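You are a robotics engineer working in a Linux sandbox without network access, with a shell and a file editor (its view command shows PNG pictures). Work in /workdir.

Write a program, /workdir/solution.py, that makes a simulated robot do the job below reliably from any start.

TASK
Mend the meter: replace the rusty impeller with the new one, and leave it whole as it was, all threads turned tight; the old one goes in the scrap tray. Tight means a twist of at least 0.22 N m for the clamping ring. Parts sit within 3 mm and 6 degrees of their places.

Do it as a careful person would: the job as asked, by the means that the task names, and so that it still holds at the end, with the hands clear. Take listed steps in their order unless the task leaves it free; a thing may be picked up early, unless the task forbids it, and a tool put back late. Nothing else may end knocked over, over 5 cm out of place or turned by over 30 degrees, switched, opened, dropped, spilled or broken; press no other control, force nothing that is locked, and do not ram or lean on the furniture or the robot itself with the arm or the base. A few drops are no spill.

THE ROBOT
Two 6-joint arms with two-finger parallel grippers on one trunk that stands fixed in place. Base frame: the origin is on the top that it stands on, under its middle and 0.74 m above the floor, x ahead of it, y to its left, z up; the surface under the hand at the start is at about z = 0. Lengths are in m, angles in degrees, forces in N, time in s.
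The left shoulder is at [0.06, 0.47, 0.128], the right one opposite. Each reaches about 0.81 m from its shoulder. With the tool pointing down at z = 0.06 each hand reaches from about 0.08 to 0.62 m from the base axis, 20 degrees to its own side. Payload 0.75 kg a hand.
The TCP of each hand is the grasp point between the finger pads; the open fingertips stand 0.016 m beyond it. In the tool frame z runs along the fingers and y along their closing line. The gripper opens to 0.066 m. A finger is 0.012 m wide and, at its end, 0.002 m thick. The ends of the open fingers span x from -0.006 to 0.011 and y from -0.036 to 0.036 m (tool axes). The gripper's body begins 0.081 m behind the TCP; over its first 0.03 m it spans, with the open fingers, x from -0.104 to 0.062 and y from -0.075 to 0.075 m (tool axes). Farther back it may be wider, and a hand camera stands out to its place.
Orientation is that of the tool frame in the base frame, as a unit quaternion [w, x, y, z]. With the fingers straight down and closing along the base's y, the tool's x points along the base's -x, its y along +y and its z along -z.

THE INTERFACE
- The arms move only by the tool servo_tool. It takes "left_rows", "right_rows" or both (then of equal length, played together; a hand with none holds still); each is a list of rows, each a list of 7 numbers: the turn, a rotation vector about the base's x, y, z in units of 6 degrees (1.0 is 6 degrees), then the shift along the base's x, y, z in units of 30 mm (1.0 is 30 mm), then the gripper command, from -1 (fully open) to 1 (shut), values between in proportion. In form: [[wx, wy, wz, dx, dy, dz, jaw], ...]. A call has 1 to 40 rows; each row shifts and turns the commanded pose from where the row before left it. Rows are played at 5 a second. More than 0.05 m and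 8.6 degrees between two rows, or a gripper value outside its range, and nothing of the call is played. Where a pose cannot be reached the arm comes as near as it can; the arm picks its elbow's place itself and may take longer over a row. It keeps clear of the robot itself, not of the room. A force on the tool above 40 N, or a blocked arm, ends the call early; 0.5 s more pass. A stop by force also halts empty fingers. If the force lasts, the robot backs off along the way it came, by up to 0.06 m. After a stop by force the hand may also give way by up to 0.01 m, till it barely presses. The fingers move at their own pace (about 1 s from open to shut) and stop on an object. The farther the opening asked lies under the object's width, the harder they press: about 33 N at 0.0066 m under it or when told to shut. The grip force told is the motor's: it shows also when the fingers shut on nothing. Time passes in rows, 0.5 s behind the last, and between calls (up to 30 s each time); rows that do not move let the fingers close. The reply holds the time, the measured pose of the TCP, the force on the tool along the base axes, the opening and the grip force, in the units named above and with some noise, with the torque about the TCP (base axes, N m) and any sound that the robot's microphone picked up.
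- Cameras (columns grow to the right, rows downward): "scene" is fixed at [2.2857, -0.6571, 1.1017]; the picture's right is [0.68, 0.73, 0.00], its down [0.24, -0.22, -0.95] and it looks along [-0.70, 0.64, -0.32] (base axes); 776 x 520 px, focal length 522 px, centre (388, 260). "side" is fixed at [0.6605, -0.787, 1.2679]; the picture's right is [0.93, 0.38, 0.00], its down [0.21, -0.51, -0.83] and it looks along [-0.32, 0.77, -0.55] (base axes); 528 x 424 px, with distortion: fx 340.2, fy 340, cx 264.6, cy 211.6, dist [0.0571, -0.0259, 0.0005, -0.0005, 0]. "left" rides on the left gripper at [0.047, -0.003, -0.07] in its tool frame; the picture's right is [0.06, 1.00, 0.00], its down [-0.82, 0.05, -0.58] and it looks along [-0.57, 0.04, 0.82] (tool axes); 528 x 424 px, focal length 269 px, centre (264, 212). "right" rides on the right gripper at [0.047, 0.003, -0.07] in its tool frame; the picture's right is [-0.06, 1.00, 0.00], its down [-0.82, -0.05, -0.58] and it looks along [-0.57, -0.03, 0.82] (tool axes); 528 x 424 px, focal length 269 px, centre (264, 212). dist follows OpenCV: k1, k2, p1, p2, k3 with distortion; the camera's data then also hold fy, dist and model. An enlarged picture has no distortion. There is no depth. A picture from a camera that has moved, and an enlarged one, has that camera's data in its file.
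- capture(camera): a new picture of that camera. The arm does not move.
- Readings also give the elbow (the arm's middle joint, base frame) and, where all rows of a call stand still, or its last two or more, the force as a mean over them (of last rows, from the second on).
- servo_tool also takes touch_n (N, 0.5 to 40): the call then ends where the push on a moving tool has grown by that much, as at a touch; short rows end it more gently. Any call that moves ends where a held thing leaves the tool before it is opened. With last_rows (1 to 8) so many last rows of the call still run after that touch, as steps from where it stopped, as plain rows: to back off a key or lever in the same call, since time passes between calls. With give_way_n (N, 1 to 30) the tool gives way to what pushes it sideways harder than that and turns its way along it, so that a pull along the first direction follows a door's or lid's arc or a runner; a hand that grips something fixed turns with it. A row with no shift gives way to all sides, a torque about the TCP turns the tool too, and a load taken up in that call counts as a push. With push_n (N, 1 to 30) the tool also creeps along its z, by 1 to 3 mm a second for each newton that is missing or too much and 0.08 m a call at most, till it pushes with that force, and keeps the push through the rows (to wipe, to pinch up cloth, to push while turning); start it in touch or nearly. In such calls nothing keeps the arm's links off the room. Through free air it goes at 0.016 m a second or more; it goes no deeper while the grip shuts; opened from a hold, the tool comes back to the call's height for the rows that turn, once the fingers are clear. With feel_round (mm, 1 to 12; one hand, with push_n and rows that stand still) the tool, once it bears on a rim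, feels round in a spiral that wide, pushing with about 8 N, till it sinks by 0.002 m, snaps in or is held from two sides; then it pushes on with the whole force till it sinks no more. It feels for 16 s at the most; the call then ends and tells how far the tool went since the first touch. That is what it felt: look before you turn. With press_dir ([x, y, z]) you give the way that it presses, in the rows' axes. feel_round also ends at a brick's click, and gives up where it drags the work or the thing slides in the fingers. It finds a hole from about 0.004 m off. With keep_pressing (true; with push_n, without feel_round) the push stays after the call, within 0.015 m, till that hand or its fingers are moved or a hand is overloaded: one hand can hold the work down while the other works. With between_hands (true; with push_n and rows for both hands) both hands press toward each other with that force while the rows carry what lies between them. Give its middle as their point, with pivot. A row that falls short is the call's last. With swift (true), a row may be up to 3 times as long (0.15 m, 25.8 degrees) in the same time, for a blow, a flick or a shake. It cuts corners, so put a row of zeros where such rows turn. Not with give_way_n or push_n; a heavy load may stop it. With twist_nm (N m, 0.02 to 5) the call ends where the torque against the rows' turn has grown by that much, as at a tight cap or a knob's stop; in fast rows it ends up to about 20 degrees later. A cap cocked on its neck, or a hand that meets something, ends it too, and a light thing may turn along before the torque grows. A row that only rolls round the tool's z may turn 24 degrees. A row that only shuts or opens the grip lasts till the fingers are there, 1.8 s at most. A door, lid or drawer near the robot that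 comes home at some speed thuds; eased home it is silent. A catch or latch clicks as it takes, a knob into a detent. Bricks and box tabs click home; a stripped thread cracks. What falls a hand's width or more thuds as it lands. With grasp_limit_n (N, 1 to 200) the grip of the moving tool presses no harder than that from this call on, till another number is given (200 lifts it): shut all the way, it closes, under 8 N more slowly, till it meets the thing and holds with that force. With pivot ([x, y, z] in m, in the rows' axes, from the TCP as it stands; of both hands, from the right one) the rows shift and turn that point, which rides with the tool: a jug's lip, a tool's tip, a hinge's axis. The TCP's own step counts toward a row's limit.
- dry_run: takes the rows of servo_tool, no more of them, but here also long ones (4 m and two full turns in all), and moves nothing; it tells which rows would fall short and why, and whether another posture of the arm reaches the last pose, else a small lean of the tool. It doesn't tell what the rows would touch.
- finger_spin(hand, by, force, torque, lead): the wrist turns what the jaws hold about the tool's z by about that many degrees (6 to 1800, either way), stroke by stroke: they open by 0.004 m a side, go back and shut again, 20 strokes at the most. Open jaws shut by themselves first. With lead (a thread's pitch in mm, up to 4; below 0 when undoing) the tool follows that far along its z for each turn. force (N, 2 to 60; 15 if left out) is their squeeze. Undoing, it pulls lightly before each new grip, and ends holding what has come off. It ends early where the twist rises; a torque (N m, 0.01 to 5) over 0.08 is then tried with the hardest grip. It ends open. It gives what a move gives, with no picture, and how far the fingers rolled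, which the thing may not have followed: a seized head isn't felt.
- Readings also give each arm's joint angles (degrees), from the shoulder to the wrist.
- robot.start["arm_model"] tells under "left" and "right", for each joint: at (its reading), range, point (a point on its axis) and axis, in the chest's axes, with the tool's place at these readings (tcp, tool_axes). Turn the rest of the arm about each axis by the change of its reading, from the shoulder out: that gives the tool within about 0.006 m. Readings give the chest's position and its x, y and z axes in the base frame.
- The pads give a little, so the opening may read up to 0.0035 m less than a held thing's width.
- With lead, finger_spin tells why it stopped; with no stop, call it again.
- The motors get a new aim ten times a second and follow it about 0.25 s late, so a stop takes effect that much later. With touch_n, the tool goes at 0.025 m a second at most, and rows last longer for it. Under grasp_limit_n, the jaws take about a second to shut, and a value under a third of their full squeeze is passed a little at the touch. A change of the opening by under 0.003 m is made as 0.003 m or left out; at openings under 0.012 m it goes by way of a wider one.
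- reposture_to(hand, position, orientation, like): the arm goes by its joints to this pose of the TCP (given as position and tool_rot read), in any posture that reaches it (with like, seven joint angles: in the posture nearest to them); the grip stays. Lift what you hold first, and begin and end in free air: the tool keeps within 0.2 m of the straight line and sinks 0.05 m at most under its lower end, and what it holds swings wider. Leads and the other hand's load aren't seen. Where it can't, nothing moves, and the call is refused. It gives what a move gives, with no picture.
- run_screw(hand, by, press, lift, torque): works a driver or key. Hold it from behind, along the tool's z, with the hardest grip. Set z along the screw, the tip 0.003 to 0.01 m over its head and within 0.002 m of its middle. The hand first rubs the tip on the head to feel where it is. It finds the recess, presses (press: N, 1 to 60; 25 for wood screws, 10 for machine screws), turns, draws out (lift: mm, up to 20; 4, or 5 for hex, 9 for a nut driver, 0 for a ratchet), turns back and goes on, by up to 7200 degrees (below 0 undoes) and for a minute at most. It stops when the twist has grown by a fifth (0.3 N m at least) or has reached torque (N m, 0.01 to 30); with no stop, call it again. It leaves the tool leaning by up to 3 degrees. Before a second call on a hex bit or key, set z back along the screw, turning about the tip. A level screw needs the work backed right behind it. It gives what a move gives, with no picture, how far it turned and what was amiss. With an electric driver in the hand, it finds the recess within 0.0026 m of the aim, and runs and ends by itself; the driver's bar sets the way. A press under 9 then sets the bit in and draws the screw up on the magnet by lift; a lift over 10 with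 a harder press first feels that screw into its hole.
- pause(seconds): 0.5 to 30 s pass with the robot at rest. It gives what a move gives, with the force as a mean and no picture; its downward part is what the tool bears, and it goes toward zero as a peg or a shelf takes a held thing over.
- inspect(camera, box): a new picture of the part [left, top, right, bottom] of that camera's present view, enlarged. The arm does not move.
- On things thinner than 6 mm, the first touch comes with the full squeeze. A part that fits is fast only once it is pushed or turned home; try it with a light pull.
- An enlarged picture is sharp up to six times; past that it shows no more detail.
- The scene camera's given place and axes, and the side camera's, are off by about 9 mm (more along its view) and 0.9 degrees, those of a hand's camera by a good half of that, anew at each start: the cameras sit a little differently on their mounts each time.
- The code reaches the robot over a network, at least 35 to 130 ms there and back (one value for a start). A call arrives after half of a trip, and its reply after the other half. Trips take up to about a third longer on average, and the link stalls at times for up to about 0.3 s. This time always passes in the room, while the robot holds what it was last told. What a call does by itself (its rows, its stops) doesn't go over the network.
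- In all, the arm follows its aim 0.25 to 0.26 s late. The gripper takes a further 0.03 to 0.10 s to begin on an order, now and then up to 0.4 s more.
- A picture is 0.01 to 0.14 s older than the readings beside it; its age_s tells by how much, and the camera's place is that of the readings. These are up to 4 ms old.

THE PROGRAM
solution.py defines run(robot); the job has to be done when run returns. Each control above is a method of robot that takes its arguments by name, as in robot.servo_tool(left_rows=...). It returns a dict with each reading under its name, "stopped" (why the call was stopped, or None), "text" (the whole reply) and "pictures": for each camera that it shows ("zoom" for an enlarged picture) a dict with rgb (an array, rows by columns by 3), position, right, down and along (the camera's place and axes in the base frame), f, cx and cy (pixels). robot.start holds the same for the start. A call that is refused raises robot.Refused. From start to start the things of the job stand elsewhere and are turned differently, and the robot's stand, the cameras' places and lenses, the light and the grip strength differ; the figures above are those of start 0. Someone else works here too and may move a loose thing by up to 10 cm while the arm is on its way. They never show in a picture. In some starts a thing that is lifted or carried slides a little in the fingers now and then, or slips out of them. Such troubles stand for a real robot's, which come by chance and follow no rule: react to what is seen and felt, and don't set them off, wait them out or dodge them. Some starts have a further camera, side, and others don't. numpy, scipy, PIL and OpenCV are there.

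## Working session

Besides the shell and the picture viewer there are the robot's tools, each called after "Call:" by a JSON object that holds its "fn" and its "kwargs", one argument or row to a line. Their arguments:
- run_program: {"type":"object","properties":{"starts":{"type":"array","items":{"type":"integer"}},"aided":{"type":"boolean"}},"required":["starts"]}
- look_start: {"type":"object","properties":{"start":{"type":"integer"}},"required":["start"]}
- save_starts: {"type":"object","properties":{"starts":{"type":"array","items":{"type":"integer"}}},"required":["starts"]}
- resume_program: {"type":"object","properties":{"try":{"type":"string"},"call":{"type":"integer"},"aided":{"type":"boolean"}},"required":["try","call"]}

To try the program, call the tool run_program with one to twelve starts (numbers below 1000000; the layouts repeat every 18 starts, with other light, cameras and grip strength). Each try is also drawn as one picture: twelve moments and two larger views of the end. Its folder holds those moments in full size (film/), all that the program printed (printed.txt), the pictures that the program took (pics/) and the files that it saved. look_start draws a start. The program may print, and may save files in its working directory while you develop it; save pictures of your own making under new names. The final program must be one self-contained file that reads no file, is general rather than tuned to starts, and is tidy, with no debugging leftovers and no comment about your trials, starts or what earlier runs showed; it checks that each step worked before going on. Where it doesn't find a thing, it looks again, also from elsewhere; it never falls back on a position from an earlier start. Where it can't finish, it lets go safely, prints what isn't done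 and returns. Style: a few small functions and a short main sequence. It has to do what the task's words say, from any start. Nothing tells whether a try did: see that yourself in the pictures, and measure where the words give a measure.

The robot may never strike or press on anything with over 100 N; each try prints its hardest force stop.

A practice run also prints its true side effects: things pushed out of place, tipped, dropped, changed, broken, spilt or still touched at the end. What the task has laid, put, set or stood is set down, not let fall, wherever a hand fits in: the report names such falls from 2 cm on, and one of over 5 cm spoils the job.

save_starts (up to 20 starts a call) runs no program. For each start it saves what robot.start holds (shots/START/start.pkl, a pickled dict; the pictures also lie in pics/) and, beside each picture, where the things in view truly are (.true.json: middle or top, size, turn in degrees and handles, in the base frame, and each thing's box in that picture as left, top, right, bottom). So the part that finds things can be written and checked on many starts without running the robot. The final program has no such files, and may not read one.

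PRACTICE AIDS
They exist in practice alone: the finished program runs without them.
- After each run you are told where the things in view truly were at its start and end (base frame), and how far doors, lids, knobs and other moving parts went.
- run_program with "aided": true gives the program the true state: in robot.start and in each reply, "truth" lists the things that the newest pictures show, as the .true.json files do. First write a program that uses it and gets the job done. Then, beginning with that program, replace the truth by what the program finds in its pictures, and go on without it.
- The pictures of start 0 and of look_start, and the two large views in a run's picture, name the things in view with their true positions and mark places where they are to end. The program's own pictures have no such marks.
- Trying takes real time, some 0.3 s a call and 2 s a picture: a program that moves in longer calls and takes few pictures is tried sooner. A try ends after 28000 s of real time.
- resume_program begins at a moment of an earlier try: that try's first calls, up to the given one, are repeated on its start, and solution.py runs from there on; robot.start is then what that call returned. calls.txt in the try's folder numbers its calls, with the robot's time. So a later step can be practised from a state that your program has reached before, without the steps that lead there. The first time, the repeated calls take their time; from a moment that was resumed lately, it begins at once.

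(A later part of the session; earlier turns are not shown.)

```bash
cd /workdir; ls; wc -l src/* dev/*.py; cat src/10_geometry.py src/20_view.py src/25_fingers.py
```

```text
ck
dev
my
pics
runs
shots
solution.py
src
start0
   80 src/10_geometry.py
   57 src/20_view.py
   54 src/25_fingers.py
  157 src/30_bench.py
  178 src/40_arm.py
   21 dev/an1.py
   17 dev/an2.py
    4 dev/build.py
  525 dev/core.py
   52 dev/exp.py
   48 dev/lib0.py
   14 dev/mont.py
   17 dev/patchck.py
   47 dev/sfm.py
 1271 total
"""Mend the water meter: swap its rusty impeller for the new one.

The hand cameras are calibrated on the fingers and located on the grain of the
bench, which tells where each hand truly is. The meter is taken apart onto free
bench, the impellers are swapped, and the parts go back in reverse order.
Lengths are in metres and angles in radians unless a name says otherwise.
"""
from collections import namedtuple

import cv2
import numpy as np
from scipy.ndimage import map_coordinates
from scipy.optimize import least_squares
from scipy.spatial.transform import Rotation

MM = 0.001
DEG = np.pi / 180
UP = np.array([0.0, 0.0, 1.0])


class Trouble(Exception):
    """A step that did not work out."""


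# ------------------------------------------------------------------ geometry

def turn(vector):
    return Rotation.from_rotvec(vector).as_matrix()


def turn_vector(matrix):
    return Rotation.from_matrix(matrix).as_rotvec()


def wrap(angle):
    return (angle + np.pi) % (2 * np.pi) - np.pi


def norm(vector):
    return np.linalg.norm(vector, axis=-1)


class Pose(namedtuple("Pose", "p R")):
    """A place and the axes there; `a @ b` is b, given in a, seen from outside."""

    def __matmul__(self, other):
        return Pose(self.p + self.R @ other.p, self.R @ other.R)

    def inverse(self):
        return Pose(-self.R.T @ self.p, self.R.T)

    def place(self, points):
        return self.p + np.asarray(points) @ self.R.T

    def nudged(self, step):
        return Pose(self.p + step[:3], turn(step[3:]) @ self.R)

    def step_to(self, other):
        return np.r_[other.p - self.p, turn_vector(other.R @ self.R.T)]

    def raised(self, height):
        return Pose(self.p + height * UP, self.R)

    @property
    def yaw(self):
        return np.arctan2(-self.R[0, 1], self.R[1, 1])


def upright(xy, z=0.0, yaw=0.0):
    return Pose(np.array([xy[0], xy[1], z]), turn(yaw * UP))


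def pointing_down(xy, z, yaw):
    return upright(xy, z, yaw) @ Pose(np.zeros(3), np.diag([-1.0, 1.0, -1.0]))


def circle(radius, z, count=48):
    angles = np.arange(count) * 2 * np.pi / count
    return np.c_[radius * np.cos(angles), radius * np.sin(angles), np.full(count, z)]


# ------------------------------------------------------------------ pictures

class View:
    """A picture and the pose of the camera that took it."""

    def __init__(self, picture, pose=None):
        self.rgb = picture["rgb"]
        self.f = picture["f"]
        self.centre = np.array([picture["cx"], picture["cy"]]) - 0.5
        axes = np.array([picture["right"], picture["down"], picture["along"]]).T
        self.told = Pose(np.array(picture["position"]), Rotation.from_matrix(axes).as_matrix())
        self.pose = pose or self.told
        self.clear = np.ones(self.rgb.shape[:2], np.uint8)

    def pixels(self, points, pose=None):
        pose = pose or self.pose
        local = (points - pose.p) @ pose.R
        return local[..., :2] / np.maximum(local[..., 2:], 1e-4) * self.f + self.centre

    def on_plane(self, pixels, z, pose=None):
        pose = pose or self.pose
        pixels = np.atleast_2d(pixels)
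        rays = np.c_[(pixels - self.centre) / self.f, np.ones(len(pixels))] @ pose.R.T
        return pose.p + rays * ((z - pose.p[2]) / rays[:, 2:])

    def sample(self, image, points):
        """The image at a grid of 3-D points; zero outside the picture."""
        pixels = np.clip(self.pixels(points), -99, 9999).astype(np.float32)
        return cv2.remap(image, pixels[..., 0], pixels[..., 1], cv2.INTER_LINEAR)

    def edges(self, image, pixels, normals, reach, signed=False):
        """The strongest edge within reach along each normal: its offset and strength."""
        offsets = np.arange(-reach, reach + 0.01, 0.25)
        spots = pixels[:, None] + offsets[:, None] * normals[:, None]
        spots = spots.astype(np.float32)
        slope = np.gradient(cv2.remap(image, spots[..., 0], spots[..., 1], cv2.INTER_CUBIC), 0.25, axis=1)
        slope = slope if signed else norm(slope)
        best = slope.argmax(axis=1)
        inside = (best > 0) & (best < len(offsets) - 1)
        return offsets[best], slope.max(axis=1) * inside


def grid(centre, half, step, z=0.0):
    """Points of a level square; rows run along y and columns along x."""
    ticks = np.arange(-half, half + step / 2, step)
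    x, y = np.meshgrid(centre[0] + ticks, centre[1] + ticks)
    return np.stack([x, y, np.full_like(x, z)], axis=-1)


def blur(image, sigma):
    return cv2.GaussianBlur(image.astype(np.float32), (0, 0), sigma)


def disc(radius):
    return cv2.getStructuringElement(cv2.MORPH_ELLIPSE, (2 * radius + 1,) * 2)


# ------------------------------------------------ the fingers in their camera

FULL_OPENING = 0.066
FINGER_OUTLINE = np.array([[13.2, 12.2, -10.0], [8.35, 0.03, 15.6], [-1.5, -0.27, 15.0], [-23.5, 5.8, -45.0]]) * MM


def finger_points(points, side, opening):
    return (points + [0, opening / 2, 0]) * [1, side, 1]


def calibrate_mount(views, mount):
    """The camera's pose in the tool frame, from the outline of the open fingers."""
    view = views[0]
    image = blur(np.percentile([each.rgb.mean(axis=2) for each in views], 80, axis=0), 0.7)
    lines = [(side, finger_points(FINGER_OUTLINE[i:i + 2], side, FULL_OPENING)) for side in (-1, 1) for i in range(3)]

    def across(side, ends):
        along = (ends[1] - ends[0]) / norm(ends[1] - ends[0])
        return side * np.array([-along[1], along[0]])

    def misfit(step, found):
        errors = [step / np.repeat([20 * MM, 2 * DEG], 3)]
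        for (side, line), spots in zip(lines, found):
            ends = view.pixels(line, mount.nudged(step))
            errors.append((spots - ends[0]) @ across(side, ends))
        return np.concatenate(errors)

    step = np.zeros(6)
    for reach in (45, 35, 25, 15, 8, 4, 3):
        found = []
        for side, line in lines:
            ends = view.pixels(line, mount.nudged(step))
            spots = np.linspace(*ends, 24)[4:-4]
            spots = spots[(abs(spots - view.centre) < view.centre - 12).all(axis=1)]
            normals = np.tile(across(side, ends), (len(spots), 1))
            offsets, strength = view.edges(image, spots, normals, reach, signed=True)
            found.append((spots + offsets[:, None] * normals)[strength > 5])
        fit = least_squares(misfit, step, args=(found,), loss="cauchy", f_scale=reach / 6, x_scale=0.01)
        step = fit.x
    if len(fit.fun) < 50 or np.median(abs(fit.fun)) > 0.5:
        raise Trouble("a hand camera does not show its fingers clearly")
    return mount.nudged(step)


def finger_shadow(view, mount, opening):
    """A mask of where the fingers and their carriages stand in the picture."""
    mask = np.zeros(view.rgb.shape[:2], np.uint8)
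    carriage = np.array([[-40, 10, -62], [18, 120, -55], [26, 120, -36], [24, 16, -36]]) * MM
    for side in (-1, 1):
        outline = view.pixels(finger_points(np.vstack([FINGER_OUTLINE, carriage]), side, opening), mount)
        cv2.fillPoly(mask, [outline.round().astype(np.int32)], 1)
    return cv2.dilate(mask, disc(3))
```

```bash
cd /workdir; cat src/30_bench.py src/40_arm.py
```

```text
# ----------------------------------------------------- the bench and its grain

WOOD_TINT = np.array([0.18, -0.33])
BOLTS = np.array([[x, y, 13.7] for x in (-97.5, 97.5) for y in (-37.85, 37.85)]) * MM


def tint_of(rgb):
    """Log brightness, and the log ratios of red and of blue to green."""
    logs = np.log(blur(rgb, 0.8) + 4)
    return logs[..., 1], logs[..., [0, 2]] - logs[..., 1:2]


def wood_tint(views):
    """The commonest tint of what lies bright and close under a camera."""
    tints = []
    for view in views:
        light, tint = (part[:130:4, ::4] for part in tint_of(view.rgb))
        tints.append(tint[light > np.median(light) - 0.1])
    tints = np.vstack(tints)
    counts, red, blue = np.histogram2d(*tints.T, bins=80, range=[[-0.8, 1.2], [-1.3, 0.7]])
    i, j = np.unravel_index(blur(counts, 1).argmax(), counts.shape)
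    return tints[norm(tints - [red[i:i + 2].mean(), blue[j:j + 2].mean()]) < 0.08].mean(axis=0)


def balance(view, wood):
    """Give the view brightness and tint relative to the wood, and a mask of the wood."""
    light, tint = tint_of(view.rgb)
    alike = (norm(tint - wood) < 0.1) & (light > np.log(60))
    level = np.median(light[alike]) if alike.sum() > 2000 else np.log(165)
    view.light, view.tint = light - level, tint - wood + WOOD_TINT
    glare = (view.rgb[..., 0] > 248) & (view.tint[..., 1] < -0.13) & (view.tint[..., 1] > -0.45)
    view.wood = (((norm(tint - wood) < 0.14) | glare) & (view.light > -0.6)).astype(np.uint8)


def grain_features(view):
    """Spots in the grain, as pixels and descriptors, found in a view from straight above."""
    height = view.pose.p[2]
    middle = view.on_plane(view.centre - [0, 20], 0.0)[0]
    points = grid(middle, 1.15 * height, height / 280)
    wood = cv2.erode(cv2.morphologyEx(view.wood & view.clear, cv2.MORPH_OPEN, disc(4)), disc(3))
    mask = view.sample(wood.astype(np.float32), points).round()
    grey = np.log(view.sample(view.rgb.mean(axis=2, dtype=np.float32), points) + 4)
    detail = (grey - blur(grey * mask, 8) / (blur(mask, 8) + 1e-3)) * mask
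    image = np.clip(128 + 1300 * detail, 0, 255).astype(np.uint8)
    finder = cv2.SIFT_create(1500, 3, 0.02, 10, 1.6, True)
    spots, descriptors = finder.detectAndCompute(image, cv2.erode(mask.astype(np.uint8), disc(4)))
    if len(spots) < 12:
        return None
    places = points[0, 0] + np.c_[[spot.pt for spot in spots], np.zeros(len(spots))] * height / 280
    return view.pixels(places), descriptors


def match_grain(one, other, slack):
    """Pixels of the same spots in two views, or None."""
    (pixels, descriptors), (other_pixels, other_descriptors) = one.grain, other.grain
    pairs = cv2.BFMatcher().knnMatch(descriptors, other_descriptors, k=2)
    pairs = np.array([(a.queryIdx, a.trainIdx) for a, b in pairs if a.distance < 0.8 * b.distance], int)
    if len(pairs) < 12:
        return None
    here, there = pixels[pairs[:, 0]], other_pixels[pairs[:, 1]]
    close = norm(one.on_plane(here, 0.0) - other.on_plane(there, 0.0)) < slack
    here, there = here[close], there[close]
    if len(here) < 12:
        return None
    agree = cv2.findHomography(here, there, cv2.RANSAC, 1.2)[1]
    if agree is None or agree.sum() < 12:
        return None
    chosen = np.flatnonzero(agree)
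    chosen = chosen[::1 + len(chosen) // 100]
    return here[chosen], there[chosen]


def find_bolts(view, meter, slack):
    """The bolts of the meter's base plate that show clearly, and their pixels."""
    found = []
    for bolt in BOLTS:
        place = meter.place(bolt)
        points = grid(place, slack + 8 * MM, 0.25 * MM, place[2])
        seen = view.sample(view.clear.astype(np.float32), points) > 0.99
        grey = view.sample(view.rgb.mean(axis=2, dtype=np.float32), points)
        relief = cv2.morphologyEx(grey, cv2.MORPH_TOPHAT, np.ones((45, 45)))
        inner = np.where(norm(points - place) < slack, blur(relief, 8), 0)
        row, column = np.unravel_index(inner.argmax(), inner.shape)
        away = norm(points - points[row, column])
        head, around = away < 2.5 * MM, (away > 5.5 * MM) & (away < 7.5 * MM)
        bright, dark = np.median(grey[head]), np.median(grey[around])
        if not seen[away < 7.5 * MM].all() or bright < 1.5 * dark + 10:
            continue
        blob = grey > (bright + dark) / 2
        if blob[around].mean() < 0.03 and 30 < blob[away < 5.5 * MM].sum() / 16 < 75:
            found.append((bolt, view.pixels(points[blob & (away < 5.5 * MM)].mean(axis=0))))
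    return found


def adjust(free, factors, rounds=8):
    """Move the poses of the free things till the factors, (things, misfit), agree."""
    slots = {id(thing): slice(6 * i, 6 * i + 6) for i, thing in enumerate(free)}
    for step in range(rounds):
        normal, slope = np.zeros((6 * len(free),) * 2), np.zeros(6 * len(free))
        for things, misfit, robust in factors:
            poses = [thing.pose for thing in things]
            error = misfit(*poses)
            weights = 1 / (1 + (error / max(0.5, 8 / 2 ** step)) ** 2) / 0.3 ** 2 if robust else 1
            moving = [(i, slots[id(thing)]) for i, thing in enumerate(things) if id(thing) in slots]
            rates = [np.array([misfit(*poses[:i], poses[i].nudged(nudge), *poses[i + 1:]) - error
                               for nudge in 1e-6 * np.eye(6)]) / 1e-6 for i, _ in moving]
            for (_, rows), rate in zip(moving, rates):
                slope[rows] += (rate * weights) @ error
                for (_, columns), other in zip(moving, rates):
                    normal[rows, columns] += (rate * weights) @ other.T
        change = np.linalg.solve(normal, -slope)
        for thing in free:
            thing.pose = thing.pose.nudged(change[slots[id(thing)]])
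    return np.linalg.inv(normal)


def near(thing, sigmas):
    """A factor that holds a thing near its present pose."""
    start = thing.pose
    return [thing], lambda pose: start.step_to(pose) / sigmas, False


def grain_factor(one, other, here, there):
    return [one, other], lambda a, b: (other.pixels(one.on_plane(here, 0.0, a), b) - there).ravel(), True


def bolt_factor(view, meter, bolt, pixel):
    return [view, meter], lambda camera, pose: view.pixels(pose.place(bolt), camera) - pixel, True


class Bench:
    """The located views of the bench, and the pose of the meter on it."""

    def __init__(self):
        self.views = []
        self.pose = None

    def links(self, view, slack, count=5):
        """Grain factors between a view and the earlier views most like it."""
        def unlike(other):
            apart = view.on_plane(view.centre - [0, 110], 0.0) - other.on_plane(other.centre - [0, 110], 0.0)
            return norm(apart[0]) + 0.7 * abs(view.pose.p[2] - other.pose.p[2])

        factors = []
        view.grain = grain_features(view)
        for other in sorted(self.views, key=unlike)[:3 * count] if view.grain else []:
            match = match_grain(view, other, slack)
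            if match:
                factors.append(grain_factor(view, other, *match))
            if len(factors) == count:
                break
        return factors

    def bolt_factors(self, view, slack):
        return [bolt_factor(view, self, *found) for found in find_bolts(view, self.pose, slack)]


# ------------------------------------------------------------------- the arms

JOINTS = [0, 1, 3, 4, 5, 6]
FRICTION_LAG = np.array([0.1, 0.66, 0.58, 0.0, 0.0, 0.0]) * DEG
HAND_LENGTH = 0.2
STIFFNESS = np.array([190.0, 150.0, 127.0, 20.0, 20.0, 15.0])
ERROR_SPREAD = np.r_[np.full(6, 3 * DEG), np.repeat([1.5 * MM, 0.4 * DEG, 4 * MM, 0.6 * DEG], 3)]
ERROR_NOISE = np.repeat([0.5 * MM, 0.12 * DEG], 3)


class Chain:
    """The kinematics of one arm."""

    def __init__(self, model, chest):
        self.at = np.radians(model["at"])[JOINTS]
        self.points = np.array(model["point"])[JOINTS] + chest
        self.axes = np.array(model["axis"])[JOINTS]
        self.axes /= norm(self.axes)[:, None]
        tool_axes = Rotation.from_matrix(np.transpose(model["tool_axes"])).as_matrix()
        self.tool = Pose(model["tcp"] + chest, tool_axes)
        self.shoulder = self.points[1]

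    def forward(self, joints):
        """The tool's pose and its Jacobian."""
        link, axes, points = upright([0, 0]), [], []
        for axis, point, spin in zip(self.axes, self.points, turn(self.axes * (joints - self.at)[:, None])):
            axes.append(link.R @ axis)
            points.append(link.place(point))
            link = link @ Pose(point - spin @ point, spin)
        tool = link @ self.tool
        return tool, np.vstack([np.cross(axes, tool.p - np.array(points)).T, np.transpose(axes)])

    def inverse(self, pose, joints):
        for _ in range(30):
            tool, jacobian = self.forward(joints)
            change = np.linalg.solve(jacobian, tool.step_to(pose))
            joints = joints + change / max(1, abs(change).max() / 0.5)
            if abs(change).max() < 1e-4:
                return joints
        raise Trouble("a place lies out of the arm's reach")

    def bearing(self, xy):
        return np.arctan2(xy[1] - self.shoulder[1], xy[0] - self.shoulder[0])


class Arm:
    """One arm with its gripper and camera. Its poses are true ones, not readings."""

    def __init__(self, robot, name):
        self.robot, self.name = robot, name
        self.chain = Chain(robot.start["arm_model"][name], np.array(robot.start["chest position"]))
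        self.samples = []
        self.model = np.zeros(len(ERROR_SPREAD))
        self.jaw = -1.0
        self.read(robot.start)
        self.command = pointing_down(self.told.p, self.told.p[2] + 0.01, self.told.yaw)
        self.mount = self.told_mount = self.told.inverse() @ View(robot.start["pictures"][name]).told
        self.wood = WOOD_TINT

    def read(self, reply):
        w, x, y, z = reply[self.name + "_tool_rot"]
        self.told = Pose(np.array(reply[self.name + "_position"]), Rotation.from_quat([x, y, z, w]).as_matrix())
        self.joints = self.chain.inverse(self.told, np.radians(reply[self.name + "_joint angles"])[JOINTS])
        self.opening = reply[self.name + "_grip_width"]
        self.force = np.array(reply[self.name + "_force"])
        self.moment = np.array(reply[self.name + "_moment"])
        self.reply = reply

    def error_terms(self, joints):
        """How offsets of the joints, of the tool and of the arm's foot displace the tool."""
        tool, jacobian = self.chain.forward(joints)
        foot = np.eye(6)
        foot[:3, 3:] = np.cross(np.eye(3), tool.p - self.chain.shoulder).T
        return np.hstack([jacobian, np.kron(np.eye(2), tool.R), foot]) * ERROR_SPREAD

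    def learn(self, views):
        """Refit the model of the readings' error to views that have been located."""
        for view in views:
            told = view.told @ self.told_mount.inverse()
            error = told.step_to(view.pose @ self.mount.inverse())
            self.samples.append((view.joints, self.error_terms(view.joints), error))
        terms = np.vstack([terms / ERROR_NOISE[:, None] for _, terms, _ in self.samples])
        errors = np.concatenate([error / ERROR_NOISE for _, _, error in self.samples])
        self.model = np.linalg.solve(terms.T @ terms + np.eye(len(self.model)), terms.T @ errors)

    def error(self, joints):
        error = self.error_terms(joints) @ self.model
        for last_joints, terms, last_error in self.samples[-1:]:
            closeness = np.exp(-norm((joints - last_joints) / [0.4, 0.4, 0.6, 0.4, 0.8, 2.0]) ** 2)
            error = error + closeness * (last_error - terms @ self.model)
        return error

    @property
    def pose(self):
        return self.told.nudged(self.error(self.joints))

    def joints_for(self, pose, joints):
        for _ in range(2):
            joints = self.chain.inverse(pose.nudged(-self.error(joints)), joints)
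        return joints

    def path(self, target, speed):
        """Joint angles, one set a row, along a straight way that the wrist can roll."""
        start = self.pose
        rolls = [wrap(pose.yaw - self.chain.bearing(pose.p)) + self.chain.bearing(pose.p) for pose in (start, target)]
        roll = (rolls[1] - rolls[0]) * UP
        lean = turn_vector(turn(-roll) @ target.R @ start.R.T)
        lean = lean * (norm(lean) > 0.4 * DEG)
        count = int(np.ceil(max(norm(target.p - start.p) / (0.2 * speed), (norm(roll) + norm(lean)) / (7 * DEG), 1)))
        path = [self.joints]
        for share in np.arange(1, count + 1) / count:
            pose = Pose(start.p + share * (target.p - start.p), turn(share * roll) @ turn(share * lean) @ start.R)
            path.append(self.joints_for(pose, path[-1]))
        return path

    def play(self, aims, **options):
        """Send joint aims as rows; the first is the aim that the arm already has."""
        sag = self.chain.inverse(self.command, self.joints) - aims[0]
        poses = [self.chain.forward(aim + sag)[0] for aim in aims]
        for first in range(0, len(poses) - 1, 40):
            part = poses[first:first + 41]
            steps = [a.step_to(b) for a, b in zip(part, part[1:])]
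            rows = [[*(step[3:] / (6 * DEG)).tolist(), *(step[:3] / 0.03).tolist(), self.jaw] for step in steps]
            self.read(self.robot.servo_tool(**{self.name + "_rows": rows}, **options))
            self.command = self.told if self.reply["stopped"] else part[-1]
            if self.reply["stopped"]:
                break

    def bend(self, force):
        """How far the aims of the arm's big joints lead them while the wrist pushes with a force."""
        tool, jacobian = self.chain.forward(self.joints)
        wrench = np.r_[force, np.cross(force, HAND_LENGTH * tool.R[:, 2])]
        return jacobian.T @ wrench / STIFFNESS * (FRICTION_LAG > 0)

    @property
    def aim(self):
        return self.joints + self.bend(-self.force)

    def glide(self, target, speed=0.15, **options):
        """One straight move, with each joint's aim leading it by its friction."""
        path = self.path(target, speed)
        lag, aims = self.aim - self.joints, [self.aim]
        for before, after in zip(path, path[1:]):
            lag = np.clip(lag + 6 * (after - before), -FRICTION_LAG, FRICTION_LAG)
            aims.append(after + lag)
        self.play(aims, **options)

    def press(self, force, rows=2):
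        """Bear down with a force, the joints' friction included."""
        self.play(np.linspace(self.aim, self.joints + self.bend(-force * UP), rows + 1))

    def roll(self, angle, step=22 * DEG, **options):
        """Turn the wrist alone; above zero is anticlockwise from above."""
        count = int(np.ceil(abs(angle) / step))
        self.play(np.linspace(self.aim, self.aim - angle * np.eye(6)[5], count + 1), **options)

    def settle(self, target, within=0.6 * MM, tries=5):
        """Go to a pose and correct till the readings agree with it."""
        for _ in range(tries):
            miss = self.pose.step_to(target)
            if norm(miss[:2]) < within and abs(miss[2]) < 2 * within and norm(miss[3:]) < 1000 * within * DEG:
                break
            self.glide(target, 0.1)

    def set_opening(self, opening, **options):
        self.jaw = float(1 - 2 * opening / FULL_OPENING)
        self.play([self.joints] * 3, **options)

    def picture(self):
        """A picture from the hand, posed by the error model."""
        view = View(self.robot.capture(camera=self.name)["pictures"][self.name])
        view.joints = self.joints
        view.pose = (view.told @ self.told_mount.inverse()).nudged(self.error(self.joints)) @ self.mount
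        balance(view, self.wood)
        view.clear = 1 - finger_shadow(view, self.mount, self.opening)
        return view
```

```bash
cd /workdir; cat dev/exp.py dev/lib0.py dev/build.py dev/sfm.py solution.py; ls ck runs
```

```text
import sys; sys.path.insert(0,'/workdir/dev')
from core import *
from lib0 import Log
np.set_printoptions(precision=4, suppress=True, linewidth=200)
U=np.repeat([1000,57.3],3)
def show(a,tag='',t=None):
    r=a.reply; a.robot.say(tag,'t',r['time_s'],'p',a.pose.p,'yaw',round(a.pose.yaw/DEG,1),'miss',np.round(a.pose.step_to(t)*U,1) if t is not None else '','F',a.force,'M',a.moment,'w',a.opening,r[a.name+'_grasp_force'],r['stopped'] or '',r.get('sound',''))
def look(a,B,tag=''):
    v=a.picture(); p0=v.pose; F=B.links(v,.03)+B.bolt_factors(v,.006)
    cov=adjust([v],F+[near(v,np.repeat([.004,1.5*DEG],3))]); a.learn([v])
    if v.grain: B.views.append(v)
    a.robot.log[-1]['pose']=tuple(v.pose); a.robot.log[-1]['mount']=tuple(a.mount); a.robot.log[-1]['wood']=a.wood; a.robot.log[-1]['meter']=tuple(B.pose)
    a.robot.say('  look',tag,len(a.robot.log)-1,len(F),np.round(p0.step_to(v.pose)*U,2),'sd',np.round(np.sqrt(np.diag(cov))*U,2))
    return v
def truth(robot,tag=''):
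    r=[e for e in robot.log if e['r'].get('truth')][-1]['r']
    for t in r['truth']:
        if 'centre' in t and t['name'] not in('scrap tray','water meter leaflet'): robot.say('    ',tag,t['name'],t['centre'],t['size'],t['yaw'],t['tilt'],t['foot_top_z'])
def setup(robot,h='right',M=(.245,0)):
    a=Arm(robot,h); o=Arm(robot,'left' if h=='right' else 'right'); s=1 if h=='left' else -1
    o.glide(pointing_down((.3,-.45*s),.32,0))
    V=[]
    for xy,z,yaw in(((.25,.2*s),.3,0),((.25,.2*s),.3,-90*s),((M[0]-.04,M[1]),.2,0),(M,.15,0)):
        a.glide(pointing_down(xy,z,yaw*DEG)); V.append(a.picture())
    a.wood=wood_tint(V); m=calibrate_mount(V,a.mount); B=Bench(); B.pose=upright(M,0,np.pi/2); F=[near(B,np.full(6,1e-5))]
    for v in V:
        balance(v,a.wood); v.pose=v.pose@a.mount.inverse()@m; v.clear=1-finger_shadow(v,m,.066)
        F+=B.links(v,.06)+[near(v,np.repeat([.006,.1],3))]; B.views.append(v)
    a.mount=m; adjust(V,F); FB=[f for v in V for f in B.bolt_factors(v,.012)]; adjust(V,F+FB); a.learn(V)
    robot.say('bolts',len(FB),'mount',np.round(a.told_mount.step_to(m)*U,1),'err',np.round(a.error(a.joints)*U,1))
    return a,B
def main(go):
    def run(robot):
        robot=Log(robot)
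        try: go(robot)
        finally: robot.save()
    return run
import pickle,os
def ckpt(robot,name,a,*rest):
    r=a.robot; a.robot=None
    n=len(robot.log)-1+getattr(robot,'offset0',0) if 'offset0' in robot.__dict__ else len(robot.log)-1
    pickle.dump((n,a,rest),open(f'/workdir/ck/{name}.pkl','wb')); a.robot=r
    robot.say('CKPT',name,os.path.basename(os.getcwd()),n)
def resume(robot,name):
    n,a,rest=pickle.load(open(f'/workdir/ck/{name}.pkl','rb')); a.robot=robot; robot.offset0=n
    return (a,*rest)
def tools(a):
    def to(xy,z,yaw=0,speed=.1,n=1,**o):
        t=pointing_down(xy,z,yaw*DEG)
        for i in range(n):
            a.glide(t,speed,**o); show(a,'to',t)
    return to
import numpy as np, pickle, time
from scipy.spatial.transform import Rotation as Rot
np.set_printoptions(precision=4, suppress=True, linewidth=200)
DOWN=np.array([[-1,0,0],[0,1,0],[0,0,-1.]])
def rv(v): return Rot.from_rotvec(v).as_matrix()
def lg(R): return Rot.from_matrix(R).as_rotvec()
def Rz(d): return rv([0,0,np.radians(d)])
def down(yaw,pitch=0,roll=0): return Rz(yaw)@rv([0,np.radians(pitch),0])@rv([np.radians(roll),0,0])@DOWN
def pose(r,h):
    q=r[h+'_tool_rot']
    return np.array(r[h+'_position']), Rot.from_quat([q[1],q[2],q[3],q[0]]).as_matrix()
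class Log:
    def __init__(s,robot):
        s.robot=robot; s.start=robot.start; s.Refused=robot.Refused; s.log=[]; s.last=dict(robot.start); s.f=open('log.txt','w'); s.extra={}
        s.log.append(dict(name='start',kw={},r=s.strip(robot.start),extra={}))
    def strip(s,r): return {k:v for k,v in r.items()}
    def say(s,*a): print(*a,file=s.f,flush=True)
    def __getattr__(s,n):
        def call(**kw):
            r=getattr(s.robot,n)(**kw)
            if 'time_s' in r: s.last=r
            s.log.append(dict(name=n,kw=kw,r=s.strip(r),extra=dict(s.extra),last={k:v for k,v in s.last.items() if k!='pictures'}))
            return r
        return call
    def save(s): pickle.dump(s.log,open('log.pkl','wb'))
class Arm:
    def __init__(s,robot,h):
        s.robot=robot; s.h=h; s.p,s.R=pose(robot.start,h); s.jaw=-1
        if robot.start[h+'_grasp_force']>5: s.jaw=1
    def read(s): return pose(s.robot.last,s.h)
    def rows(s,p,R,jaw,v=0.03,w=6):
        d=p-s.p; a=np.degrees(lg(R@s.R.T))
        n=max(1,int(np.ceil(max(np.linalg.norm(d)/v,np.linalg.norm(a)/w))))
        s.p=np.array(p,float); s.R=R; s.jaw=jaw
        return [[*(a/6/n),*(d/0.03/n),jaw] for _ in range(n)]
    def play(s,rows,**kw):
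        s.robot.extra[s.h]=(s.p.copy(),s.R.copy())
        rows=[[float(x) for x in r] for r in rows]
        for i in range(0,len(rows),40):
            r=s.robot.servo_tool(**{s.h+'_rows':rows[i:i+40]},**kw)
            if r['stopped']: s.robot.say('STOP',r['stopped']); break
        return r
    def move(s,p,R=None,jaw=None,v=0.03,w=6,**kw):
        return s.play(s.rows(np.array(p,float),s.R if R is None else R,s.jaw if jaw is None else jaw,v,w),**kw)
    def show(s,tag=''):
        r=s.robot.last; h=s.h; p,R=s.read()
        s.robot.say(tag,'t',r['time_s'],'p',p,'err',np.round((p-s.p)*1000,1),np.round(np.degrees(lg(R@s.R.T)),1),'F',r[h+'_force'],'M',r[h+'_moment'],'w',r[h+'_grip_width'],r[h+'_grasp_force'],r['stopped'])
    def snap(s): return s.robot.capture(camera=s.h)
import glob,sys
src=''.join(open(f).read() for f in sorted(glob.glob('/workdir/src/*.py')))
open('/workdir/dev/core.py','w').write(src.rstrip()+'\n')
if 'sol' in sys.argv: open('/workdir/solution.py','w').write(src.rstrip()+'\n')
import sys; sys.path.insert(0,'/workdir/dev')
from lib0 import *
import cv2
from scipy.optimize import least_squares
from scipy.sparse import lil_matrix
def cam(pic): 
    R=np.array([pic['right'],pic['down'],pic['along']]).T
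    return np.array(pic['position']), Rot.from_matrix(R).as_matrix()
def proj(P,c,R,pic):
    X=(P-c)@R
    return X[...,:2]/X[...,2:]*pic['f']+[pic['cx'],pic['cy']]
def pics(run,h=None):
    log=pickle.load(open(f'/workdir/runs/{run}/log.pkl','rb'))
    out=[]
    for i,e in enumerate(log):
        if e['name']=='capture' and (h is None or e['kw']['camera']==h):
            p=dict(e['r']['pictures'][e['kw']['camera']]); p['last']=e['last']; p['extra']=e['extra']; p['i']=i; p['h']=e['kw']['camera']; p['truth']=e['r'].get('truth')
            out.append(p)
    return out,log
def back(uv,c,R,pic,z):
    d=np.c_[(uv-[pic['cx'],pic['cy']])/pic['f'],np.ones(len(uv))]@R.T
    return c+d*((z-c[2])/d[:,2])[:,None]
def rect(pic,c,R,z,x0,y0,n,res,img=None):
    g=np.mgrid[0:n,0:n].astype(np.float32)
    P=np.stack([x0+g[1]*res,y0+g[0]*res,0*g[0]+z],-1)
    uv=proj(P,c,R,pic).astype(np.float32); uv[((P-c)@R)[...,2]<0.01]=-100
    return cv2.remap(pic['rgb'] if img is None else img,uv[...,0],uv[...,1],cv2.INTER_CUBIC),uv
def woodmask(rgb):
    hsv=cv2.cvtColor(cv2.GaussianBlur(rgb,(0,0),1.5),cv2.COLOR_RGB2HSV)
    m=((hsv[...,0]>10)&(hsv[...,0]<25)&(hsv[...,1]>60)&(hsv[...,1]<150)&(hsv[...,2]>110)).astype(np.uint8)
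    return cv2.erode(cv2.morphologyEx(m,cv2.MORPH_OPEN,np.ones((15,15))),np.ones((9,9)))
def fk(q,am):
    R=np.eye(3);t=np.zeros(3);ax=[];pts=[]
    at=np.delete(am['at'],2)
    for j,jj in enumerate((0,1,3,4,5,6)):
        a=np.array(am['axis'][jj]);p=np.array(am['point'][jj])+[0,0,0.128]; a=a/np.linalg.norm(a)
        ax.append(R@a);pts.append(R@p+t)
        Q=rv(a*(q[j]-np.radians(at[j])))
        t=R@(p-Q@p)+t;R=R@Q
    p=R@(np.array(am['tcp'])+[0,0,0.128])+t; ax=np.array(ax)
    return p,R@Rot.from_matrix(np.array(am['tool_axes']).T).as_matrix(),np.vstack([np.cross(ax,p-np.array(pts)).T,ax.T])
def ik(p,R,q,am):
    q=q.copy()
    for _ in range(12):
        p0,R0,J=fk(q,am); q+=np.linalg.solve(J,np.r_[p-p0,lg(R@R0.T)])
    return q
def joints(r,h): return np.radians(np.delete(r[h+'_joint angles'],2))
import sys; sys.path.insert(0,'/workdir/dev')
from exp import *
@main
def run(robot):
    a,B=resume(robot,'ringover'); M=(.245,0); to=tools(a)
    for z in (.105,.097,.091,.086): to(M,z,158)
    a.press(7); show(a,'push'); look(a,B); truth(robot)
    for k in range(5):
        a.roll(-180*DEG); show(a,'turn')
        look(a,B); truth(robot)
        a.press(0); a.set_opening(.066); show(a,'open')
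        a.roll(180*DEG); show(a,'rollback')
        a.set_opening(0); show(a,'shut')
    robot.pause(seconds=.5); ckpt(robot,'nearly',a,B)
    for k in range(60):
        a.roll(-4*DEG); show(a,'turn')
        if a.moment[2]>.6: break
    look(a,B); truth(robot)
    robot.pause(seconds=.5); ckpt(robot,'tight',a,B)
ck:
nearly.pkl
newdone.pkl
newin.pkl
open.pkl
plate.pkl
ring.pkl
ringoff.pkl
ringoff2.pkl
ringover.pkl
tight.pkl

runs:
002_start0
003_start0
004_start0
005_start1
005_start4
005_start7
006_start0
007_start0
008_start0
009_start0
010_start0
011_start0
012_start0
013_start0
014_start0
```

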